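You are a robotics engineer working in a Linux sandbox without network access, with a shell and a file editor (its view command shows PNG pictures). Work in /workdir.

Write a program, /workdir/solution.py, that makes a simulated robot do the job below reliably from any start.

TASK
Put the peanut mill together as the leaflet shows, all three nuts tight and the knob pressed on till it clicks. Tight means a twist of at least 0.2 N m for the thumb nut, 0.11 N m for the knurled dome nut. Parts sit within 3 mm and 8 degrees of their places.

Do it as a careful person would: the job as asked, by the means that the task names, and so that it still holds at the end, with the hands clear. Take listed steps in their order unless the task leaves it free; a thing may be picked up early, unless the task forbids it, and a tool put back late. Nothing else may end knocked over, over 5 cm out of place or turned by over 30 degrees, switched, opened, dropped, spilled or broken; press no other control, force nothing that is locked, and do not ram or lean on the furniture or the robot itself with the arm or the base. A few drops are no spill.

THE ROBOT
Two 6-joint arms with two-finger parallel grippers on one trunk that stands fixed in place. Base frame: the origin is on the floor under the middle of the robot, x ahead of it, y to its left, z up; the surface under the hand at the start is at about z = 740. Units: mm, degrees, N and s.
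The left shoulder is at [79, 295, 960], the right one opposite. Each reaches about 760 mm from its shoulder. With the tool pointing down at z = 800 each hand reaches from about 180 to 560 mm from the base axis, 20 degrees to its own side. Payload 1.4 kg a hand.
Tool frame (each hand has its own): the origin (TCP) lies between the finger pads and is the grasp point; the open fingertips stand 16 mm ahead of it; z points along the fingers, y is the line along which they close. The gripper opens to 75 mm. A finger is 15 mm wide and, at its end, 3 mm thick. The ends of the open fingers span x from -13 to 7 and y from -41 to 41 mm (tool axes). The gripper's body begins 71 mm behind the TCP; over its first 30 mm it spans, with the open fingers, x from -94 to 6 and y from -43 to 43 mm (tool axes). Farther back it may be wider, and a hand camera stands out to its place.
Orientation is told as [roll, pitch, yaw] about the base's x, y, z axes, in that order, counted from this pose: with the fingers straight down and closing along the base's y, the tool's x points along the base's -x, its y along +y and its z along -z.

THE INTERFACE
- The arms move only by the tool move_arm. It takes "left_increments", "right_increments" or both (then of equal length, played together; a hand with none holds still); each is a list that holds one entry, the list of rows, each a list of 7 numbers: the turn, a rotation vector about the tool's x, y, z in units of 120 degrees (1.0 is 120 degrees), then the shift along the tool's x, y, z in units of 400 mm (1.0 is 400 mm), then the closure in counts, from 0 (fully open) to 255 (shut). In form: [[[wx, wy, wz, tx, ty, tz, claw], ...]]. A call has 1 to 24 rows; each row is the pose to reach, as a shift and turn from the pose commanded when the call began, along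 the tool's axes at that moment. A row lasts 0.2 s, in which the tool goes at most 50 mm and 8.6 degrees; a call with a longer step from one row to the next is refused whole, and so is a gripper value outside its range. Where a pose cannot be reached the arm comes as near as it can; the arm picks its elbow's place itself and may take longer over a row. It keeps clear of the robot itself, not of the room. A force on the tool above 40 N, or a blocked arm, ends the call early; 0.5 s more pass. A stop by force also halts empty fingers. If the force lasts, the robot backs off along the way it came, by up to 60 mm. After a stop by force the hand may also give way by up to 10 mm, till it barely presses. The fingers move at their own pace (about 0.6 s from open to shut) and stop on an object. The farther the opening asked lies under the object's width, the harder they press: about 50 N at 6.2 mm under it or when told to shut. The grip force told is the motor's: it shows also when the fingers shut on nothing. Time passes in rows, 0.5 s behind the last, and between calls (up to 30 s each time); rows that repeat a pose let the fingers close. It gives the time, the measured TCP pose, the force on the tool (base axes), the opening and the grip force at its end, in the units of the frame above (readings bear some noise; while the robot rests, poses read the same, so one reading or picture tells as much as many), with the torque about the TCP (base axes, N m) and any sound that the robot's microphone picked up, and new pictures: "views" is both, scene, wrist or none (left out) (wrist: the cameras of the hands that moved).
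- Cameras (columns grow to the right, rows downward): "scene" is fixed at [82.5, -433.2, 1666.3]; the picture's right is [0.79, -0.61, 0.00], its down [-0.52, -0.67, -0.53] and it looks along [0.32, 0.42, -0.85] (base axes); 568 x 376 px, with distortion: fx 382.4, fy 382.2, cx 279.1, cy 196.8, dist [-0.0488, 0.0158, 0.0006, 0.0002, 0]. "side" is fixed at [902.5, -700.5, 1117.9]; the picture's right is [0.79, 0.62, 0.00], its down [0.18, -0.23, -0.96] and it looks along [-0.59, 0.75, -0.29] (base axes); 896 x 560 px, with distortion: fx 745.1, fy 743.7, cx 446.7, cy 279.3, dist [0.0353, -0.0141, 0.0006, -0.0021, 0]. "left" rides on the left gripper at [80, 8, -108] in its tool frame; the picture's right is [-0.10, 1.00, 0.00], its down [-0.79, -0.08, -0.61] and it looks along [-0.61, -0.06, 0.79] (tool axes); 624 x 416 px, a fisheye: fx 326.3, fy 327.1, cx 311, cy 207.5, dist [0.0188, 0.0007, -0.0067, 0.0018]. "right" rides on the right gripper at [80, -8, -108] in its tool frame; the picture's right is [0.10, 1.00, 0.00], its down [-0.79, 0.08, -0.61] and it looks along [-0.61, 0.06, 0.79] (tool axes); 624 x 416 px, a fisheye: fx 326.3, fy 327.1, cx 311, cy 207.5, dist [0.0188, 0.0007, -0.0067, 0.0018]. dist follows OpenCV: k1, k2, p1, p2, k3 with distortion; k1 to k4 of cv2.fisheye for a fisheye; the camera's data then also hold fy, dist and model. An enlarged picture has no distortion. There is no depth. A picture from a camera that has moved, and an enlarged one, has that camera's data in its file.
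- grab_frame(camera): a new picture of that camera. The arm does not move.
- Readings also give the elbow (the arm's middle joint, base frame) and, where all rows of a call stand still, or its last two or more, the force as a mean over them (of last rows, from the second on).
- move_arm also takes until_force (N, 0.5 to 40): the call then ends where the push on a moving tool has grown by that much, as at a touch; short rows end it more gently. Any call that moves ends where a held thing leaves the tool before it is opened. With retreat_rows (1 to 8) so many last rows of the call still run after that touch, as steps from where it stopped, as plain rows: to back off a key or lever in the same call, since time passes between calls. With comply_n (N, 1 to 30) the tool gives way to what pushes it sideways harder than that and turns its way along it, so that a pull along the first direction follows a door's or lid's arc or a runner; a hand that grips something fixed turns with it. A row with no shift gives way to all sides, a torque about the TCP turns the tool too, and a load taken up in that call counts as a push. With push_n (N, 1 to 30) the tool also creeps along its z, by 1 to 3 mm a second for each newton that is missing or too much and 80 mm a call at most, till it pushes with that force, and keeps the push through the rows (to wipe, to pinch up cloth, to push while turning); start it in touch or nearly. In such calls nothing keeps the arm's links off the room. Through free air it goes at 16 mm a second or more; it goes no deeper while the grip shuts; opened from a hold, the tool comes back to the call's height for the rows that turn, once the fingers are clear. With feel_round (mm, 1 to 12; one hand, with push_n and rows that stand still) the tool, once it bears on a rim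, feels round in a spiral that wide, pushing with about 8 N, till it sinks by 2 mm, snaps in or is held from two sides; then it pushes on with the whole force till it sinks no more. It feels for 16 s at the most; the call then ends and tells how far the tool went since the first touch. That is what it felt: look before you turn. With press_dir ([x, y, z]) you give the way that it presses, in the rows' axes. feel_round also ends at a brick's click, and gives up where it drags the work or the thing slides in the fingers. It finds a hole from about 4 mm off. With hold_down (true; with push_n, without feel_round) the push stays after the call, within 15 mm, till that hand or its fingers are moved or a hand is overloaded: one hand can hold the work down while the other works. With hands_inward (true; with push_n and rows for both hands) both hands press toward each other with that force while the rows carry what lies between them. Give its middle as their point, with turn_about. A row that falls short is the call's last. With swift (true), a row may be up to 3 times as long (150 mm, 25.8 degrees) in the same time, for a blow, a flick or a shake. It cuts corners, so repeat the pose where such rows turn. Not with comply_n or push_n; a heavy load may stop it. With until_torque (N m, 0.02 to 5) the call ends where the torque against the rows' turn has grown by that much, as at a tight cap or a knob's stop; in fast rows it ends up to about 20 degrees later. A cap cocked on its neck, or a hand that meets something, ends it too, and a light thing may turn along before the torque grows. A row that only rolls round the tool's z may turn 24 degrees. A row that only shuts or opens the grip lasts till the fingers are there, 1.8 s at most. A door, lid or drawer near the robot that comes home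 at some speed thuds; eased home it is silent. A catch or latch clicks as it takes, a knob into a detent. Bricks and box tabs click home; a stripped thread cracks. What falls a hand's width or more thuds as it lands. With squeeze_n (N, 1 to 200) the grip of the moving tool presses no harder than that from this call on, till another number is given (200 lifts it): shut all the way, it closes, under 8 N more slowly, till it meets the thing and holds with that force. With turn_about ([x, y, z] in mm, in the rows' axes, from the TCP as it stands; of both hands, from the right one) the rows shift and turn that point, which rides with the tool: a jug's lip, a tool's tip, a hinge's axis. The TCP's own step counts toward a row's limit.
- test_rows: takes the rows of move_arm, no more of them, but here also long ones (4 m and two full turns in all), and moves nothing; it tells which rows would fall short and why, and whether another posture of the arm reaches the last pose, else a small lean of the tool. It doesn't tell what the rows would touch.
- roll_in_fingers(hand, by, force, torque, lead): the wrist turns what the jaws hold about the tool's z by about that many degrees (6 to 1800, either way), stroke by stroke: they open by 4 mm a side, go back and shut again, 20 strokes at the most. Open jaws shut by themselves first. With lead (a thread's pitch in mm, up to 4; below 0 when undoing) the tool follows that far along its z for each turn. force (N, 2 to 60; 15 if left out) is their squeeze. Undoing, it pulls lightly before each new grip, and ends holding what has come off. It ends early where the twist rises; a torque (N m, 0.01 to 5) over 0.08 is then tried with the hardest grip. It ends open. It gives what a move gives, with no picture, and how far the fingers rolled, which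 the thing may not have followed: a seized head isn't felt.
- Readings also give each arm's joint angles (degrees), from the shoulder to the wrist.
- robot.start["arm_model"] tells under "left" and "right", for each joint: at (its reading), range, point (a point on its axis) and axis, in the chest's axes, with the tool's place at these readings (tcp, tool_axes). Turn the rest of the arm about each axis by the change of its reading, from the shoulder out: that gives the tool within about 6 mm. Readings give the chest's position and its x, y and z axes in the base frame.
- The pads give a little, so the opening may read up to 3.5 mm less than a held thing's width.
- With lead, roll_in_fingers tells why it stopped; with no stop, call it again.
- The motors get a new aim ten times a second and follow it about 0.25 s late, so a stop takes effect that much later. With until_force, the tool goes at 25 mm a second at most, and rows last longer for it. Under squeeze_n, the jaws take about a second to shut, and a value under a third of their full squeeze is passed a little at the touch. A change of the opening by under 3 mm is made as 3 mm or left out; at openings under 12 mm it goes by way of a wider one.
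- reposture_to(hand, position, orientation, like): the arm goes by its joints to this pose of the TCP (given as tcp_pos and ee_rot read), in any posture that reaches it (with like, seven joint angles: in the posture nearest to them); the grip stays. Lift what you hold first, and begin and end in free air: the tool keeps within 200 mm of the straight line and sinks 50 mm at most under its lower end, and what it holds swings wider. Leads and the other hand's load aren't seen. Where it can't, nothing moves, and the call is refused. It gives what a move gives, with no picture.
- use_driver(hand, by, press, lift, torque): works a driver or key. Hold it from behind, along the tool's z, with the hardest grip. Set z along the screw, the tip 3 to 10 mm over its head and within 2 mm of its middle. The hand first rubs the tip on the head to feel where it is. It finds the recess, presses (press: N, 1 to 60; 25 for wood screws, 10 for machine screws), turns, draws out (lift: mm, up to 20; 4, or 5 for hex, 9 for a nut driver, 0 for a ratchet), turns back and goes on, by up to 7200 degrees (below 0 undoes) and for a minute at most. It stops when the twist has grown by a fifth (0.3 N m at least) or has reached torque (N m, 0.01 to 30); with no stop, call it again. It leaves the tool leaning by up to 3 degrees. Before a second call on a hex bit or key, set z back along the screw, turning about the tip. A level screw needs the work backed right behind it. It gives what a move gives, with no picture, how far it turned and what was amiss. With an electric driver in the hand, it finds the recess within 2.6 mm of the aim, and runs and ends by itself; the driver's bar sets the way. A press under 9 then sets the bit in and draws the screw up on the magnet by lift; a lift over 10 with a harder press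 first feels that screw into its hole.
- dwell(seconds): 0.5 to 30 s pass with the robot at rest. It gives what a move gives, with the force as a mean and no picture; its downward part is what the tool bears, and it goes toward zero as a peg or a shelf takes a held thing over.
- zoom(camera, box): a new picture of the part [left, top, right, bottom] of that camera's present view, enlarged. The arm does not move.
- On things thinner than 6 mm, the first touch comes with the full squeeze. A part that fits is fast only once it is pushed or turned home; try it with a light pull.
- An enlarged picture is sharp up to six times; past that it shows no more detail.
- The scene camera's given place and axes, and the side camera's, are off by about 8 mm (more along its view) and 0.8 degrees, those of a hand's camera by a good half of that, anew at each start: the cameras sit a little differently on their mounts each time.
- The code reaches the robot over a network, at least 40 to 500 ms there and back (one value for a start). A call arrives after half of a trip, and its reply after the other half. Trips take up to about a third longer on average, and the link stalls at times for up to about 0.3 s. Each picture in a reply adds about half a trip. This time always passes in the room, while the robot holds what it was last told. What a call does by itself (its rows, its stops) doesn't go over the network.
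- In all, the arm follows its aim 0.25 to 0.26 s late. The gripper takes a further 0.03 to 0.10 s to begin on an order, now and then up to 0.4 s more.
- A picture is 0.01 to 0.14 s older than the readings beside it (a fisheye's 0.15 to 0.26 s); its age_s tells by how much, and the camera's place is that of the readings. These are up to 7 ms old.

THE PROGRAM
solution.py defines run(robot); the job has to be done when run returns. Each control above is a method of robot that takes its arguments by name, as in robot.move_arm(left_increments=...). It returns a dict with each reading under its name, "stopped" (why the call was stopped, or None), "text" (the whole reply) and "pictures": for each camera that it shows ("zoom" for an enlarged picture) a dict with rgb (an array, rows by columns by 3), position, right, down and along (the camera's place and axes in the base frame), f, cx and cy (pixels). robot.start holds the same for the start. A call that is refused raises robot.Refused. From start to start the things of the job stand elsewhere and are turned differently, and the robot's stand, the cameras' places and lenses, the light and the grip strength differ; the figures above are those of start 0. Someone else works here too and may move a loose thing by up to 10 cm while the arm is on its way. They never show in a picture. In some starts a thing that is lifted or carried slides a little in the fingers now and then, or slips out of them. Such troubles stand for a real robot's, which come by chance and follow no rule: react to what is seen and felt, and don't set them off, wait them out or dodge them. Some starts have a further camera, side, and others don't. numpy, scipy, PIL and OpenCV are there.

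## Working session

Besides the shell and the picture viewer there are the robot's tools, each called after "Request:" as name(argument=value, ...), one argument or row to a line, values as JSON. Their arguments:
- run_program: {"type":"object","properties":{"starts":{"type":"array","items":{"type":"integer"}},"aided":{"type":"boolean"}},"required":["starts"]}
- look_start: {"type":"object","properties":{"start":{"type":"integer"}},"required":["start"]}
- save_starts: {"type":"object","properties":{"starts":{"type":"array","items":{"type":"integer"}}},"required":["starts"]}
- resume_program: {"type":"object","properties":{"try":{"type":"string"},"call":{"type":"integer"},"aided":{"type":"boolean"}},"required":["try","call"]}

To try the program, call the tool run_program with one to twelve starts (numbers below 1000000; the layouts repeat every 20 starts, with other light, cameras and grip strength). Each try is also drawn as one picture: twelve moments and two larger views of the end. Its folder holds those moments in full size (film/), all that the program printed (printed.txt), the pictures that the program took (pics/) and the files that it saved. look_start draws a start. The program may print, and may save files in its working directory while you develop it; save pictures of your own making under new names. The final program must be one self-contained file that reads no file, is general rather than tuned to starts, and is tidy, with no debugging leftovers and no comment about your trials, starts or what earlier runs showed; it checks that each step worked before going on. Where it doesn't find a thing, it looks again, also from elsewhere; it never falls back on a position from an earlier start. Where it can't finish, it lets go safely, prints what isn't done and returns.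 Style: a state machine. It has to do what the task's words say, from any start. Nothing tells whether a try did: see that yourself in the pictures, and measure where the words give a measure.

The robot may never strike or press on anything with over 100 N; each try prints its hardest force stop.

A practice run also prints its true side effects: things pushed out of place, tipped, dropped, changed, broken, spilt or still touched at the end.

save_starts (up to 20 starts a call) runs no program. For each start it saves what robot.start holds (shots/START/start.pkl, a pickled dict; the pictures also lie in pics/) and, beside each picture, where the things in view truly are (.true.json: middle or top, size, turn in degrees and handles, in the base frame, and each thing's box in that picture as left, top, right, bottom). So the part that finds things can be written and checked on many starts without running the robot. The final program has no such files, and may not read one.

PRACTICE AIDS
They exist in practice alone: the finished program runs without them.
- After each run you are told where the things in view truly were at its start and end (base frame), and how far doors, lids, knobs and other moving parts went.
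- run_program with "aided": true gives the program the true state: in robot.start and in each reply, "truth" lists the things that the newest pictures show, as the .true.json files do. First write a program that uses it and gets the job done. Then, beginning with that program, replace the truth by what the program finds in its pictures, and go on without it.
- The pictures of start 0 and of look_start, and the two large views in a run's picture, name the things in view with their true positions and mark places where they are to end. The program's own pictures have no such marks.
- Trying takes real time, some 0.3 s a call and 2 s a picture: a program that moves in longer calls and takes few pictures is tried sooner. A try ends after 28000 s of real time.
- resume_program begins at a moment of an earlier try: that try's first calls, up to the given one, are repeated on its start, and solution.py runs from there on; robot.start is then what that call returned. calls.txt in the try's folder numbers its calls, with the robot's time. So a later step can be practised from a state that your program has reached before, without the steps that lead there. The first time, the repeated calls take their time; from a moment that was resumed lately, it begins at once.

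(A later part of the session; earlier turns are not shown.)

```bash
cd /workdir/dev/src; cat a_geom.py b_shapes.py c_hand.py c_parts.py
```

```text
from dataclasses import dataclass
from functools import cached_property, lru_cache
from itertools import product

import cv2
import numpy as np
from scipy import ndimage
from scipy.optimize import least_squares
from scipy.spatial import ConvexHull
from scipy.spatial.distance import cdist
from scipy.spatial.transform import Rotation

# ----------------------------------------------------------------------------
# Geometry. Poses are 4 x 4 matrices in mm; angles are in radians.
# ----------------------------------------------------------------------------

DEG = np.pi / 180
UP = np.array([0.0, 0.0, 1.0])
norm = np.linalg.norm


def unit(v):
    v = np.asarray(v, float)
    return v / (norm(v, axis=-1, keepdims=True) + 1e-12)


def rot(vector):
    return cv2.Rodrigues(np.asarray(vector, float))[0]


def rotvec(R):
    sine = np.array([R[2, 1] - R[1, 2], R[0, 2] - R[2, 0], R[1, 0] - R[0, 1]]) / 2
    angle = np.arctan2(norm(sine), (np.trace(R) - 1) / 2)
    return sine / np.sinc(angle / np.pi) if angle < 3 else Rotation.from_matrix(R).as_rotvec()


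def rx(a):
    c, s = np.cos(a), np.sin(a)
    return np.array([[1, 0, 0], [0, c, -s], [0, s, c]])


def ry(a):
    c, s = np.cos(a), np.sin(a)
    return np.array([[c, 0, s], [0, 1, 0], [-s, 0, c]])


def rz(a):
    c, s = np.cos(a), np.sin(a)
    return np.array([[c, -s, 0], [s, c, 0], [0, 0, 1]])


def pose(R=np.eye(3), p=(0, 0, 0)):
    T = np.eye(4)
    T[:3, :3], T[:3, 3] = R, p
    return T


def inv(T):
    return pose(T[:3, :3].T, -T[:3, :3].T @ T[:3, 3])


def apply(T, points):
    return np.asarray(points, float) @ T[:3, :3].T + T[:3, 3]


def shifted(T, shift):
    return pose(T[:3, :3], T[:3, 3] + shift)


def about(point, R):
    """The motion that turns by R about a point."""
    return pose(R, point - R @ point)


def angle_between(a, b):
    return float(np.arccos(np.clip(unit(a) @ unit(b), -1, 1)))


def turn_onto(a, b):
    """The smallest turn that takes direction a to direction b."""
    axis = np.cross(a, b)
    if norm(axis) < 1e-9:
        axis = np.cross(a, [0.6, 0.8, 0.0])
    return rot(unit(axis) * angle_between(a, b))


def wrap(angle, period=2 * np.pi):
    return (angle + period / 2) % period - period / 2


def heading(v):
    return float(np.arctan2(v[1], v[0]))


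def gap(A, B):
    """Distance and angle between two poses."""
    cos = (np.trace(A[:3, :3].T @ B[:3, :3]) - 1) / 2
    return norm(A[:3, 3] - B[:3, 3]), float(np.arccos(np.clip(cos, -1, 1)))


def blend(A, B, t):
    turn = rotvec(A[:3, :3].T @ B[:3, :3])
    return pose(A[:3, :3] @ rot(turn * t), A[:3, 3] + (B[:3, 3] - A[:3, 3]) * t)


def upright(T):
    return pose(turn_onto(T[:3, 2], UP) @ T[:3, :3], T[:3, 3])
# ----------------------------------------------------------------------------
# Shapes: signed distances for clearance checks, outlines for the cameras.
# ----------------------------------------------------------------------------


def circle_edge(centre, radius, pitch):
    a = np.linspace(0, 2 * np.pi, max(12, int(2 * np.pi * radius / pitch)), endpoint=False)
    return centre + radius * np.c_[np.cos(a), np.sin(a), 0 * a], np.c_[-np.sin(a), np.cos(a), 0 * a]


def line_edge(a, b, pitch):
    a, b = np.asarray(a, float), np.asarray(b, float)
    n = max(1, int(norm(b - a) / pitch))
    return a + np.outer((np.arange(n) + 0.5) / n, b - a), np.tile(unit(b - a), (n, 1))


def join_edges(edges):
    return np.vstack([e[0] for e in edges]), np.vstack([e[1] for e in edges])


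def extruded(flat, z, z0, z1):
    tall = np.abs(z - (z0 + z1) / 2) - (z1 - z0) / 2
    return np.minimum(np.maximum(flat, tall), 0) + np.hypot(np.maximum(flat, 0), np.maximum(tall, 0))


class Lathe:
    """A turned body. Profile points are (radius, z); a third entry marks one that shows no edge."""

    CELL, PAD = 0.125, 6.0

    def __init__(self, profile, x=0.0):
        self.x = x
        self.rz = np.array([p[:2] for p in profile], float)
        self.sharp = [p for p in profile if len(p) == 2 and p[0] > 0]
        self.low = np.array([-self.PAD, self.rz[:, 1].min() - self.PAD])
        self.high = self.rz.max(0) + self.PAD
        mask = np.zeros(((self.high - self.low) / self.CELL + 2).astype(int)[::-1], np.uint8)
        through = np.where(self.rz[:, :1] == 0, self.rz - [self.PAD, 0], self.rz)
        cv2.fillPoly(mask, [np.round((through - self.low) / self.CELL).astype(np.int32)], 1)
        outside, inside = ndimage.distance_transform_edt(1 - mask), ndimage.distance_transform_edt(mask)
        self.table = (outside - np.maximum(inside - 1, 0)) * self.CELL

    def distance(self, P):
        r, z = np.hypot(P[..., 0] - self.x, P[..., 1]), P[..., 2]
        rc, zc = np.minimum(r, self.high[0]), np.clip(z, self.low[1], self.high[1])
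        near = self.table[((zc - self.low[1]) / self.CELL + 0.5).astype(int),
                          ((rc - self.low[0]) / self.CELL + 0.5).astype(int)]
        return near + np.hypot(r - rc, z - zc)

    def creases(self, pitch):
        return [circle_edge([self.x, 0, z], r, pitch) for r, z in self.sharp]

    def silhouettes(self, eye, pitch):
        away, bearing = np.hypot(eye[0] - self.x, eye[1]), np.arctan2(eye[1], eye[0] - self.x)
        edges = []
        for (r0, z0), (r1, z1) in zip(self.rz, self.rz[1:]):
            if z1 - z0 < 0.6 * pitch:
                continue
            cos = (r0 + (r1 - r0) * (eye[2] - z0) / (z1 - z0)) / (away + 1e-9)
            for side in (-1, 1) if abs(cos) < 0.95 else ():
                c, s = rz(bearing + side * np.arccos(cos))[:2, 0]
                edges.append(line_edge([self.x + r0 * c, r0 * s, z0], [self.x + r1 * c, r1 * s, z1], pitch))
        return edges


class Slab:
    """A plate from x0 to x1 with rounded corners."""

    def __init__(self, x0, x1, width, corner, z0, z1, y=0.0):
        self.centre, self.corner, self.z = np.array([(x0 + x1) / 2, y]), corner, (z0, z1)
        self.half = np.array([(x1 - x0) / 2, width / 2]) - corner

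    def flat_distance(self, P):
        a = np.abs(P[..., 0] - self.centre[0]) - self.half[0]
        b = np.abs(P[..., 1] - self.centre[1]) - self.half[1]
        return np.minimum(np.maximum(a, b), 0) + np.hypot(np.maximum(a, 0), np.maximum(b, 0)) - self.corner

    def distance(self, P):
        return extruded(self.flat_distance(P), P[..., 2], *self.z)

    def creases(self, pitch):
        signs = np.array([[1, 1], [-1, 1], [-1, -1], [1, -1], [1, 1]])
        edges = []
        for z, k in product(self.z, range(4)):
            here, there = (np.append(self.centre + s * self.half, z) for s in signs[k:k + 2])
            out = rz((k + 1) * np.pi / 2)[:, 0] * self.corner
            if norm(there - here) > pitch:
                edges.append(line_edge(here + out, there + out, 1.5 * pitch))
            if self.corner > pitch:
                points, tangents = circle_edge(here, self.corner, pitch)
                keep = np.all((points - here)[:, :2] * signs[k] > 0, axis=1)
                edges.append((points[keep], tangents[keep]))
        return edges

    def silhouettes(self, eye, pitch):
        return []


class Bore:
    """An upright hole, round or with six flats, that is cut out of a shape."""

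    def __init__(self, x, radius, z0, z1, hexagon=False):
        self.x, self.radius, self.z, self.hexagon = x, radius, (z0, z1), hexagon

    def distance(self, P):
        return extruded(np.hypot(P[..., 0] - self.x, P[..., 1]) - self.radius, P[..., 2], self.z[0], self.z[1] + 9)

    def creases(self, pitch):
        if not self.hexagon:
            return [circle_edge([self.x, 0, z], self.radius, pitch) for z in self.z]
        corners = [rz((k + 0.5) * np.pi / 3)[:, 0] * self.radius + [self.x, 0, self.z[1]] for k in range(7)]
        return [line_edge(a, b, pitch) for a, b in zip(corners, corners[1:])]


class Coil:
    """A round bead that winds about the z axis."""

    def __init__(self, radius, bead, lead, z0, z1):
        self.radius, self.bead, self.lead, self.z = radius, bead, lead, (z0, z1)
        z = np.linspace(z0, z1, 170)
        a = (z - (z0 + z1) / 2) / lead * 2 * np.pi
        self.spine = np.c_[radius * np.cos(a), radius * np.sin(a), z]
        self.tangents = unit(np.gradient(self.spine, axis=0))

    def distance(self, P):
        phase = sum(self.z) / 2 + np.arctan2(P[..., 1], P[..., 0]) * self.lead / (2 * np.pi)
        nearest = np.clip(P[..., 2] - wrap(P[..., 2] - phase, self.lead), *self.z)
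        return np.hypot(np.hypot(P[..., 0], P[..., 1]) - self.radius, P[..., 2] - nearest) - self.bead

    def creases(self, pitch):
        return []

    def silhouettes(self, eye, pitch):
        out = unit(np.cross(self.tangents, eye - self.spine)) * self.bead
        return [(self.spine + side * out, self.tangents) for side in (-1, 1)]


class Hull:
    """A convex body."""

    def __init__(self, corners):
        self.corners = np.array(corners, float)
        self.planes = np.unique(ConvexHull(self.corners).equations.round(5), axis=0)

    def distance(self, P):
        return (P @ self.planes[:, :3].T + self.planes[:, 3]).max(-1)

    def creases(self, pitch):
        return [(self.corners, self.corners)]


class Shape:
    """Several bodies less some bores. The origin lies under the middle; z is up as assembled."""

    def __init__(self, bodies, bores=(), pitch=1.2, clear=False):
        self.bodies, self.bores, self.pitch, self.clear = bodies, bores, pitch, clear
        points, tangents = join_edges([e for b in [*bodies, *bores] for e in b.creases(pitch)])
        exposed = np.abs(self.distance(points)) < 0.3
        self.creases = points[exposed], tangents[exposed]
        self.low, self.high = points.min(0), points.max(0)
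        self.middle = (self.low + self.high) / 2
        self.radius = norm(points - self.middle, axis=1).max()

    def distance(self, P):
        d = np.minimum.reduce([b.distance(P) for b in self.bodies])
        for bore in self.bores:
            d = np.maximum(d, -bore.distance(P))
        return d

    @cached_property
    def balls(self):
        """Balls (x, y, z, radius) that follow the surface."""
        step = 2 * self.pitch
        axes = [np.linspace(a, b, int((b - a) / step) + 2) for a, b in zip(self.low - [3, 3, 0], self.high + [3, 3, 0])]
        points = np.stack(np.meshgrid(*axes), -1).reshape(-1, 3)
        depth = -self.distance(points)
        return np.c_[points, depth][np.abs(depth - 0.3 * step) < 0.6 * step]

    def hides(self, points, eye, margin=-0.15):
        """Which of the points this shape hides from the eye (all in its own frame)."""
        hidden = np.zeros(len(points), bool)
        if self.clear:
            return hidden
        rays = unit(eye - points) + 1e-9
        ends = np.stack([(self.low - 2 - points) / rays, (self.high + 2 - points) / rays])
        t, leave = np.maximum(ends.min(0).max(1), 0.4), ends.max(0).min(1)
        live = np.flatnonzero(t < leave)
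        stride = 0.4
        while len(live):
            d = self.distance(points[live] + rays[live] * t[live, None])
            hidden[live] = d < margin
            t[live] += np.maximum(d, stride)
            stride = min(stride * 1.35, 3.0)
            live = live[~hidden[live] & (t[live] < leave[live])]
        return hidden

    def outline(self, eye):
        """Points and tangents of the edges that an eye sees."""
        points, tangents = join_edges([self.creases] + [e for b in self.bodies for e in b.silhouettes(eye, self.pitch)])
        seen = ~self.hides(points, eye)
        return points[seen], tangents[seen]


class Squashed:
    """A soft shape that is narrowed along its y axis."""

    def __init__(self, shape, ratio):
        self.shape, self.scale = shape, np.array([1, ratio, 1])
        self.middle, self.radius = shape.middle, shape.radius

    def hides(self, points, eye, margin):
        return self.shape.hides(points / self.scale, eye / self.scale, margin)

    def outline(self, eye):
        points, tangents = self.shape.outline(eye / self.scale)
        return points * self.scale, unit(tangents * self.scale)
# ----------------------------------------------------------------------------
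# The gripper, in tool axes.
# ----------------------------------------------------------------------------

# Sections through a finger: z, back edge x, and the inner and outer face's distance from the pad.
FINGER = [(16, -3.5, 0, 2.7), (2, -17, 0, 5.2), (-12, -31, 0.9, 7.6), (-32, -51, 2.2, 16), (-50, -98, 3, 25), (-66, -98, 3, 34)]
# Edges of a finger that its camera sees: two points (x, distance from the pad, z) and the number of samples.
FINGER_EDGES = [((6.6, 0.6, 15.7), (6.6, 1.9, 15.7), 10), ((6.87, 3.05, 14.12), (7.06, 7.59, -11.83), 20),
                ((7.06, 7.59, -11.83), (7.12, 20.31, -42.29), 30), ((-5.66, 0.05, 13.69), (-16.35, 0.06, 1.99), 8),
                ((-16.35, 0.06, 1.99), (-41.89, 1.81, -25.95), 25)]


def finger_edges(opening):
    edges = []
    for side, (a, b, count) in product((-1, 1), FINGER_EDGES[:5 if opening > 40 else 3]):
        a, b = (np.array([x, side * (opening / 2 + w), z]) for x, w, z in (a, b))
        edges.append(line_edge(a, b, norm(b - a) / (count + 0.5)))
    return join_edges(edges)


@lru_cache(None)
def gripper_shape(opening):
    def section(side, z, back, inner, outer):
        return [(x, side * (opening / 2 + w), z) for x in (back, 7) for w in (inner, outer)]

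    hulls = [Hull(section(side, *FINGER[a]) + section(side, *FINGER[b]))
             for side in (-1, 1) for a, b in ((0, 2), (2, 3), (3, 5))]
    hulls.append(Hull(list(product((-101, 8), (-50, 50), (-88, -60)))))
    hulls.append(Hull(list(product((-73, -15), (-29, 29), (-230, -88)))))
    return Shape(hulls)


@lru_cache(None)
def gripper_balls(opening):
    """Balls (x, y, z, radius) that cover the gripper and its camera."""
    sections = np.array(FINGER[::-1], float)
    balls = []
    for z, side in product([16, 13, 10, 6, 2, *range(-3, -66, -6)], (-1, 1)):
        back, inner, outer = (np.interp(z, sections[:, 0], sections[:, k]) for k in (1, 2, 3))
        for x, w in product(np.linspace(back, 7, int((7 - back) / 5) + 2), np.linspace(inner, outer, int(outer / 7) + 2)):
            if x in (back, 7) or w in (inner, outer):
                balls.append((x, side * (opening / 2 + w), z, 0.03 * (16 - z)))
    balls += [(x, y, -78, 12) for x, y in product(np.linspace(-92, -1, 9), np.linspace(-42, 42, 9))]
    balls += [(-44, 0, z, 35) for z in (-105, -130, -155)]
    balls += [(x, 0, -119, 13) for x in range(0, 80, 10)] + [(87, y, -117, 21) for y in (-8, 8)]
    return np.array(balls, float)
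# ----------------------------------------------------------------------------
# The parts.
# ----------------------------------------------------------------------------

SOFT = None
POST_X = 75.0
POSTS = (-POST_X, POST_X)
POST = [(0, 14), (11, 14, SOFT), (8.2, 19, SOFT), (8.2, 68), (3.8, 68, SOFT), (3.8, 115, SOFT), (3, 116), (0, 116)]
SHAPES = {
    "stand": Shape([Slab(-100, 100, 110, 14.2, 1, 13.7)] + [Lathe(POST, x) for x in POSTS], [Bore(0, 26.6, 10, 13.7)], 2.0),
    "cup": Shape([Lathe([(0, 0), (26, 0.4), (26, 53.6), (24.1, 53.6), (24, 2, SOFT), (0, 2)])], pitch=2.0, clear=True),
    "deck": Shape([Slab(-89.8, 89.8, 55.6, 12, 0.4, 10.4), Slab(-89.8, 89.8, 55.6, 12, 10.4, 19.8)]
                  + [Lathe([(0, 19), (11.9, 19, SOFT), (11.9, 24), (0, 24)], x) for x in POSTS],
                  [Bore(0, 21, 10, 19.8), Bore(0, 4.5, 0, 10)] + [Bore(x, 4.5, 0, 24) for x in POSTS], 2.0),
    "ring": Shape([Lathe([(14, 0), (20, 0.5), (20, 18.8), (19.1, 20), (14.5, 20), (14, 19, SOFT)])]),
    "shaft": Shape([Lathe([(0, 0), (3.9, 0), (3.9, 10, SOFT), (12.2, 10.5), (5.9, 30, SOFT), (3.95, 30, SOFT), (3.95, 109), (2.95, 109, SOFT), (2.95, 121), (0, 121)])]),
    "auger": Shape([Lathe([(4.4, 0), (7, 0), (7, 30), (4.4, 30)]), Coil(7.6, 2.6, 6.5, 4, 26)], pitch=0.8),
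    "seal": Shape([Lathe([(20.8, 0.5), (27.15, 0.5), (27.15, 3.5), (20.8, 3.5)])], pitch=1.6),
    "hopper": Shape([Lathe([(21, 0), (27, 0), (27, 10, SOFT), (30.1, 26.8, SOFT), (30.1, 50.6), (27.7, 50.6), (28, 26, SOFT)]),
                     Slab(22, 89.2, 25.9, 6.3, 0, 5.1), Slab(-89.2, -22, 25.9, 6.3, 0, 5.1)], [Bore(x, 4.5, 0, 5.1) for x in POSTS], 2.0),
    "nut": Shape([Lathe([(4, 0), (9, 0), (9, 4.8, SOFT), (13.55, 4.8), (13.55, 13.8), (12.6, 15), (4.75, 15)])], pitch=1.0),
    "lid": Shape([Lathe([(4.5, 0), (27, 0), (27, 6.5, SOFT), (30, 6.5), (30, 9.8), (11, 9.8), (11, 24), (4.4, 24)])], pitch=1.6),
    "spacer": Shape([Lathe([(4.4, 0.4), (10.05, 0.4), (10.05, 4.6), (4.4, 4.6)])], pitch=0.8),
    "crank": Shape([Lathe([(0, 0), (10.9, 0), (10.9, 12.1), (0, 12.1)]), Slab(6, 77, 12, 0.5, 0, 5),
                    Lathe([(0, 4), (4, 4, SOFT), (4, 22.6), (0, 22.6)], 68.3)], [Bore(0, 3.9, 0, 12.1, True)], 1.0),
    "dome": Shape([Lathe([(0, 12), (3.5, 12, SOFT), (3.5, 0), (12.2, 0), (12.2, 11.2), (10.1, 15.2), (5.5, 17.2, SOFT), (0, 18)])], pitch=1.0),
    "knob": Shape([Lathe([(0, 18), (4, 18, SOFT), (4, 0), (10, 0), (13.65, 26, SOFT), (11.1, 34.6), (6, 36.4, SOFT), (0, 37)])], pitch=1.0),
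    "board": Shape([Slab(-110, 110, 280, 12, 0, 9)], pitch=4.0),
}
```

```bash
cd /workdir/dev/src; cat d_vision.py e_arm.py
```

```text
# ----------------------------------------------------------------------------
# Pictures, and fitting outlines to them.
# ----------------------------------------------------------------------------


class Frame:
    """A pose that a fit may change, by about `turn` and `shift` (base axes) against its parent."""

    def __init__(self, T, turn=0.0, shift=0.0, parent=None, pivot=None):
        self.T, self.parent = T.copy(), parent
        self.pivot = T[:3, 3].copy() if pivot is None else np.array(pivot, float)
        self.sigma = np.maximum(np.r_[np.broadcast_to(turn, 3), np.broadcast_to(shift, 3)], 1e-6)
        self.moved = np.zeros(6)

    def chain(self):
        return [self] + (self.parent.chain() if self.parent else [])


def lens_pixels(lens, rays):
    """Pixels of rays that are given in the camera's axes."""
    x, y, z = rays[..., 0], rays[..., 1], rays[..., 2]
    if lens.get("model") == "fisheye":
        r = np.hypot(x, y) + 1e-9
        t = np.arctan2(r, z)
        gain = t * np.polyval([*lens["dist"][::-1], 1], t * t) / r
    else:
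        gain = 1 / np.maximum(z, 1e-3)
    return np.stack([lens["f"] * x * gain + lens["cx"], lens.get("fy", lens["f"]) * y * gain + lens["cy"]], -1)


class View:
    """A picture whose camera sits at `mount` on a frame."""

    def __init__(self, picture, frame, mount=np.eye(4)):
        self.picture, self.frame, self.mount = picture, frame, mount
        self.f, self.rgb = picture["f"], picture["rgb"]
        self.size = np.array(self.rgb.shape[1::-1])
        self.image = cv2.GaussianBlur(np.log(self.rgb.astype(np.float32) + 24), (0, 0), 0.8)
        self.levels = {0: self.image, 1: self.image}
        self.hands = []
        self.blind = np.zeros(self.rgb.shape[:2], np.uint8)

    @property
    def T(self):
        return self.frame.T @ self.mount

    def pixels(self, rays):
        return lens_pixels(self.picture, rays)

    def project(self, points):
        return self.pixels(apply(inv(self.T), points))

    def shows(self, pixels):
        inside = np.all((pixels > 2) & (pixels < self.size - 3), axis=-1)
        at = np.clip(pixels, 0, self.size - 1).astype(int)
        return inside & (self.blind[at[..., 1], at[..., 0]] == 0)

    def sample(self, pixels, image=None):
        pixels = np.clip(pixels, -9, 9999).astype(np.float32)
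        return cv2.remap(self.image if image is None else image, pixels, None, cv2.INTER_LINEAR,
                         borderMode=cv2.BORDER_REPLICATE)

    def blurred(self, pixels):
        """The image, smoothed for samples that lie so many pixels apart."""
        level = int(round(2 * np.log2(max(pixels, 1))))
        if level not in self.levels:
            self.levels[level] = cv2.GaussianBlur(self.image, (0, 0), 0.42 * 2 ** (level / 2))
        return self.levels[level]

    def outline(self, shape, T, others=()):
        """The edges of a shape that this picture shows, past other (shape, pose) pairs."""
        eye = self.T[:3, 3]
        points, tangents = shape.outline(apply(inv(T), eye))
        world = apply(T, points)
        seen = self.shows(self.project(world))
        screens = [(other, place, -0.15) for other, place in others if place is not T]
        for other, place, margin in screens + [(hand, frame.T, 0.8) for hand, frame in self.hands]:
            if seen.any():
                back = inv(place)
                seen[seen] = ~other.hides(apply(back, world[seen]), apply(back, eye), margin)
        return points[seen], tangents[seen]


def edge_field(image, floor):
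    """Per pixel, the doubled angle of the colour gradient as a vector that saturates at length 1."""
    gx = cv2.Sobel(image, cv2.CV_32F, 1, 0, scale=1 / 8)
    gy = cv2.Sobel(image, cv2.CV_32F, 0, 1, scale=1 / 8)
    ones = np.ones((1, 3), np.float32)
    xx, yy, xy = (cv2.transform(a, ones) for a in (gx * gx, gy * gy, gx * gy))
    power = xx + yy
    scale = 1 / (power + 0.5 * cv2.blur(power, (5, 5)) + floor ** 2)
    return cv2.merge([(xx - yy) * scale, 2 * xy * scale]) * 1.25


def doubled_normals(along):
    along = unit(along)
    return np.stack([along[..., 1] ** 2 - along[..., 0] ** 2, -2 * along[..., 0] * along[..., 1]], -1)


class Patch:
    """The edges in a picture round a point, as a camera that looks straight at it would see them."""

    def __init__(self, view, centre, radius, grain):
        C = view.T
        self.view, self.eye, depth = view, C[:3, 3], norm(centre - C[:3, 3])
        self.axes = turn_onto(C[:3, 2], centre - self.eye) @ C[:3, :3]
        self.f, self.half = depth / grain, int(radius / grain) + 2
        u, v = np.meshgrid(*[np.arange(-self.half, self.half + 1)] * 2)
        pixels = view.pixels(np.stack([u, v, 0 * u + self.f], -1) @ (self.axes.T @ C[:3, :3]))
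        self.field = edge_field(view.sample(pixels, view.blurred(view.f / self.f)), 0.016) * view.shows(pixels)[..., None]
        self.field = cv2.GaussianBlur(self.field, (0, 0), 0.6)

    def flat(self, points):
        P = (points - self.eye) @ self.axes
        return P[:, :2] / P[:, 2:] * self.f + self.half

    def scores(self, points, tangents, shifts):
        """How well edges (base frame) match at each of the shifts, summed over their points."""
        if len(points) < 5:
            return np.zeros(len(shifts))
        at = self.flat(points)
        low = np.floor(at.min(0))
        cells = np.round(at - low).astype(int)
        template = np.zeros((*(cells.max(0)[::-1] + 1), 2), np.float32)
        if max(template.shape) > len(self.field):
            return np.zeros(len(shifts))
        np.add.at(template, (cells[:, 1], cells[:, 0]), doubled_normals(self.flat(points + 0.1 * tangents) - at))
        table = cv2.matchTemplate(self.field, template, cv2.TM_CCORR)
        middle = points.mean(0, keepdims=True)
        corners = low + self.flat(middle + shifts) - self.flat(middle)
        return ndimage.map_coordinates(table, corners.T[::-1], order=1)


def shift_grid(reach, step):
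    """All shifts within a reach along x, y and z."""
    axes = [np.arange(-int(r / step), int(r / step) + 1) * step for r in np.broadcast_to(reach, 3)]
    return np.stack(np.meshgrid(*axes), -1).reshape(-1, 3)


def search(views, shape, poses, reach, grain, others=()):
    """Slides each pose of a shape to where the pictures match it best. Returns (score, pose), best first."""
    middles = np.array([apply(T, shape.middle) for T in poses])
    radius = shape.radius + 1.3 * np.max(reach) + norm(middles - middles.mean(0), axis=1).max()
    patches = [Patch(view, middles.mean(0), 1.15 * radius, grain) for view in views]
    shifts = shift_grid(reach, 0.8 * grain)
    results = []
    for T in poses:
        outlines = [view.outline(shape, T, others) for view in views]
        scores = sum(patch.scores(apply(T, points), tangents @ T[:3, :3].T, shifts)
                     for patch, (points, tangents) in zip(patches, outlines))
        count = sum(len(points) for points, _ in outlines) + 10
        results.append((scores.max() / count, shifted(T, shifts[scores.argmax()])))
    return sorted(results, key=lambda result: -result[0])


class Match:
    """The colour steps that one picture shows across the edges of one shape, within `reach` mm."""

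    def __init__(self, view, frame, points, tangents, reach, weight=1.0):
        self.view, self.frame, self.points, self.weight = view, frame, points, weight
        M = inv(view.T) @ frame.T
        X = apply(M, points)
        self.depth = float(norm(X, axis=1).mean())
        rays = unit(X)
        self.normals = unit(np.cross(rays, tangents @ M[:3, :3].T))
        along = np.cross(self.normals, rays)
        self.pixel = self.depth / view.f
        step = max(0.7 * self.pixel, reach / 20)
        n = max(int(reach / step), 5) + 2
        lines = rays[:, None] + self.normals[:, None] * (np.arange(-n, n + 1) * step / self.depth)[:, None]
        spread = max(self.pixel, 0.3) / self.depth
        pixels = [view.pixels(lines + k * spread * along[:, None]) for k in (-1, 0, 1)]
        profile = sum(view.sample(p) for p in pixels) / 3
        slope = norm(profile[:, 2:] - profile[:, :-2], axis=2) * view.shows(pixels[1][:, 1:-1])
        left, mid, right = slope[:, :-2], slope[:, 1:-1], slope[:, 2:]
        peaks = np.where((mid > left) & (mid >= right) & (left > 0) & (right > 0), mid, 0)
        fine = 0.5 * (right - left) / np.maximum(2 * mid - left - right, 1e-6)
        order = np.argsort(-peaks, axis=1)[:, :5]
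        peaks = np.take_along_axis(peaks, order, 1)
        self.found = (order - (n - 2) + np.clip(np.take_along_axis(fine, order, 1), -1, 1)) * step
        self.strength = peaks ** 3 / (peaks ** 3 + 0.035 ** 3 + (0.25 * peaks[:, :1]) ** 3)

    def residuals(self, sigma):
        """Per edge point: place, direction of the miss, miss in mm, and the trust in it."""
        C = self.view.T
        world = apply(self.frame.T, self.points)
        normals = self.normals @ C[:3, :3].T
        reach = norm(world - C[:3, 3], axis=1)
        miss = self.found - (np.sum((world - C[:3, 3]) * normals, 1) * self.depth / reach)[:, None]
        like = self.strength * np.exp(-0.5 * (miss / max(sigma, 0.7 * self.pixel)) ** 2)
        total = like.sum(1)
        mean = (like ** 2 * miss).sum(1) / ((like ** 2).sum(1) + 1e-12)
        return world, normals * (self.depth / reach)[:, None], mean, total / (total + 0.15)

    def score(self, sigma=0.3):
        return float(self.residuals(sigma)[3].mean())


def information(matches, pivot):
    """How firmly the matches fix a turn about the pivot and a shift."""
    total = np.zeros((6, 6))
    for m in matches:
        world, normals, _, trust = m.residuals(0.3)
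        J = np.c_[np.cross(world - pivot, normals), normals]
        total += J.T @ (J * trust[:, None]) / (0.35 + m.pixel ** 2)
    return total


def adjust(matches, sigmas):
    """Moves all frames that the matches hang on till the edges agree, ever more strictly."""
    frames = list({id(f): f for m in matches for f in m.frame.chain() + m.view.frame.chain()}.values())
    column = {id(f): slice(6 * i, 6 * i + 6) for i, f in enumerate(frames)}
    scale = np.concatenate([f.sigma for f in frames])
    for sigma in sigmas:
        H, g = np.eye(len(scale)), -np.concatenate([f.moved for f in frames]) / scale
        for m in matches:
            world, normals, miss, trust = m.residuals(sigma)
            J = np.zeros((len(world), len(scale)))
            for sign, chain in ((1, m.frame.chain()), (-1, m.view.frame.chain())):
                for f in chain:
                    J[:, column[id(f)]] += sign * np.c_[np.cross(world - f.pivot, normals), normals]
            J *= scale
            w = m.weight * trust / (0.5 ** 2 + m.pixel ** 2 + sigma ** 2)
            H += J.T @ (J * w[:, None])
            g += J.T @ (w * miss)
        step = np.linalg.solve(H, g) * scale
        motion = {id(f): shifted(about(f.pivot, rot(step[column[id(f)]][:3])), step[column[id(f)]][3:]) for f in frames}
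        for f in frames:
            f.moved += step[column[id(f)]]
            for link in f.chain():
                f.T, f.pivot = motion[id(link)] @ f.T, apply(motion[id(link)], f.pivot)
# ----------------------------------------------------------------------------
# The arms: kinematics, the errors of their readings, and plain motions.
# ----------------------------------------------------------------------------

DOWN = np.diag([-1.0, 1.0, -1.0])
UPPER, FORE, FORE_BEND, WRIST = 264.0, np.hypot(245, 60), np.arctan2(60, 245), 74.0
HAND = np.array([44.0, 0.0, 166.3])
JOINTS_LOW = np.array([-100, -45, 24, -84, -82, -114]) * DEG
JOINTS_HIGH = np.array([100, 110, 160, 84, 82, 114]) * DEG
# What is known beforehand of an arm's errors: lean (2) and shift (3) of its foot, joint offsets (6), sag (3).
ERROR_MEAN = np.r_[np.array([0.2, -0.7]) * DEG, 0, 0, 1, np.array([0, 0.4, 0, 0, 0, 0, 0.3, 0.3, 0.8]) * DEG]
ERROR_SIGMA = np.r_[np.array([0.15, 0.25]) * DEG, 12, 4, 5, np.array([0.7, 0.6, 0.7, 3, 3, 3, 0.3, 0.5, 0.5]) * DEG]
FULL_OPENING = 75.0


class Trouble(Exception):
    """Something did not go as planned."""


def tool_axes(yaw, tilt):
    """The tool, leaning forward by `tilt` about the line along which the fingers close."""
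    return rz(yaw) @ ry(-tilt) @ DOWN


def camera_pose(picture):
    R = Rotation.from_matrix(np.array([picture["right"], picture["down"], picture["along"]]).T)
    return pose(R.as_matrix(), picture["position"])


def eased(count):
    """Fractions of a way that start and end gently, at most 1 / count apart."""
    steps = np.r_[0.3, 0.7, np.ones(max(int(np.ceil(count - 1.8)), 0)), 0.6, 0.2] if count > 1 else np.ones(1)
    return np.cumsum(steps) / steps.sum()


class Arm:
    """One arm. `read` and `command` are poses as the motors count them; all others are true poses."""

    def __init__(self, robot, name):
        self.robot, self.name, self.side = robot, name, 1 if name == "left" else -1
        self.shoulder = np.array([60.0, 300.0 * self.side, 960.0])
        self.prior = ERROR_MEAN * np.r_[self.side, np.ones(len(ERROR_MEAN) - 1)]
        self.errors, self.bias = self.prior.copy(), np.eye(4)
        self.note(robot.start)
        self.command, self.claw, self.trim = self.read.copy(), 0.0, np.zeros(6)
        self.lens = robot.start["pictures"][name]
        self.told_mount = inv(self.read) @ camera_pose(self.lens)
        self.mount = self.told_mount.copy()
        self.held, self.grip = None, None

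    def note(self, reply):
        turn = Rotation.from_euler("xyz", reply[self.name + "_ee_rot"], degrees=True)
        self.read = pose(turn.as_matrix() @ DOWN, reply[self.name + "_tcp_pos"])
        self.opening = reply[self.name + "_opening"]
        self.force = np.array(reply[self.name + "_contact_force"])
        self.moment = np.array(reply[self.name + "_moment"])
        self.reply = reply

    def links(self, q):
        """The elbow's place, and the poses of the wrist and the tool."""
        A = rz(q[0])
        elbow = self.shoulder + 20 * A[:, 0] + A @ ry(q[1])[:, 2] * UPPER
        wrist = pose(A @ ry(q[1] + q[2] + q[3]), elbow + A @ ry(q[1] + q[2] - FORE_BEND)[:, 2] * FORE)
        R = wrist[:3, :3] @ rx(q[4]) @ rz(q[5])
        return elbow, wrist, pose(R, apply(wrist, WRIST * UP) + R @ HAND)

    def solve(self, T):
        """Joint angles for a pose; beyond reach, the elbow comes out straight."""
        w = T[:3, 3] - T[:3, :3] @ HAND - self.shoulder
        M = rz(-heading(w)) @ T[:3, :3]
        pitch = np.arctan2(M[0, 2], M[2, 2]) % (2 * np.pi)
        r, z = norm(w[:2]) - 20 - WRIST * np.sin(pitch), w[2] - WRIST * np.cos(pitch)
        bend = np.arccos(np.clip((r * r + z * z - UPPER ** 2 - FORE ** 2) / (2 * UPPER * FORE), -1, 1))
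        lean = np.arctan2(r, z) - np.arctan2(FORE * np.sin(bend), UPPER + FORE * np.cos(bend))
        return np.array([heading(w), lean, bend + FORE_BEND, pitch - lean - bend - FORE_BEND,
                         -np.arcsin(np.clip(M[1, 2], -1, 1)), np.arctan2(M[1, 0], M[1, 1])])

    def foot(self, errors):
        return self.bias @ shifted(about(self.shoulder, rx(errors[0]) @ ry(errors[1])), errors[2:5])

    def joint_errors(self, q, errors):
        upper, fore, hand = np.sin([q[1], q[1] + q[2] - FORE_BEND, q[1] + q[2] + q[3]])
        return errors[5:11] + np.r_[0, errors[11:] * [upper + 0.6 * fore, fore, hand], 0, 0]

    def pose_at(self, q, errors=None):
        errors = self.errors if errors is None else errors
        return self.foot(errors) @ self.links(q + self.joint_errors(q, errors))[2]

    def joints_for(self, T):
        q = self.solve(inv(self.foot(self.errors)) @ T)
        return q - self.joint_errors(q - self.joint_errors(q, self.errors), self.errors)

    def slack(self, T):
        """How far the joints stay from their limits at a pose; below zero it is out of reach."""
        q = self.joints_for(T)
        return min((q - JOINTS_LOW).min(), (JOINTS_HIGH - q).min())

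    @property
    def q(self):
        return self.solve(self.read)

    @property
    def T(self):
        return self.pose_at(self.q)

    def aim(self, q):
        T, (turn, shift) = self.links(q)[2], self.trim.reshape(2, 3) @ rz(q[0]).T
        return pose(rot(turn) @ T[:3, :3], T[:3, 3] + shift)

    def play(self, aims, **options):
        """Sends a row for each aim. Returns whether a torque that was asked for ended it."""
        for first in range(0, len(aims), 24):
            steps = [inv(self.command) @ T for T in aims[first:first + 24]]
            rows = [np.r_[rotvec(D[:3, :3]) / (120 * DEG), D[:3, 3] / 400, self.claw].tolist() for D in steps]
            self.note(self.robot.move_arm(**{self.name + "_increments": [rows]}, **options))
            self.command = aims[first + len(rows) - 1]
            stop = self.reply["stopped"] or ("out of reach" if "out of reach" in self.reply["text"] else None)
            if stop:
                self.command, self.trim = self.read.copy(), np.zeros(6)
                if "until_torque" in options and "torque" in stop:
                    return True
                raise Trouble(f"the {self.name} arm stopped: {stop}")
        return False

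    def follow(self, poses, **options):
        return self.play([self.aim(self.joints_for(T)) for T in poses], **options)

    def glide(self, end, step):
        distance, angle = gap(self.command, end)
        self.play([blend(self.command, end, t) for t in eased(max(distance / step, angle / (6 * DEG)))] + [end])

    def line(self, goal, step=20.0):
        """Goes straight to a pose, by at most `step` mm a row."""
        self.glide(self.aim(self.joints_for(goal)), step)

    def relax(self):
        """Stops pushing and pulling."""
        self.trim = np.zeros(6)
        self.glide(self.read, 8.0)

    def sweep(self, route, step):
        """Goes by its joints through the postures of a route."""
        aims, here = [], self.solve(self.command)
        for there in (self.solve(self.aim(q)) for q in route):
            probes = [self.links(q)[2] for q in np.linspace(here, there, 13)]
            distance, angle = np.max([gap(A, B) for A, B in zip(probes, probes[1:])], axis=0)
            count = max(12 * distance / step, 12 * angle / (8 * DEG), np.abs(there - here).max() / (8 * DEG))
            aims += [self.links(here + (there - here) * t)[2] for t in eased(count)]
            here = there
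        self.play(aims)

    def miss(self, goal):
        """The turn and shift that are still missing to a pose."""
        T = self.T
        return np.r_[rotvec(goal[:3, :3] @ T[:3, :3].T), goal[:3, 3] - T[:3, 3]]

    def make_up(self, miss, height=True):
        """Aims beyond the goal by what friction and weight hold the tool back."""
        limit = np.r_[[5 * DEG] * 3, 18, 8, 24] if self.held else np.r_[[1.5 * DEG] * 3, 6, 6, 8]
        local = (miss.reshape(2, 3) @ rz(self.q[0])).ravel()
        self.trim = np.clip(self.trim + local * [0.7, 0.7, 0.7, 0.8, 0.8, 0.75 * height], -limit, limit)

    def settle(self, goal, across=0.6, height=1.3, angle=0.7 * DEG, step=20.0, tries=6):
        """Goes straight to a pose and corrects till the readings show the tool there."""
        for _ in range(tries):
            self.line(goal, step)
            miss = self.miss(goal)
            if norm(miss[3:5]) < across and abs(miss[5]) < height and norm(miss[:3]) < angle:
                return
            self.make_up(miss, abs(miss[5]) > 0.6 * height)

    def jaws(self, opening, squeeze=200):
        self.claw = 255 * (1 - min(opening, FULL_OPENING) / FULL_OPENING)
        self.play([self.command] * 2, squeeze_n=squeeze)
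```

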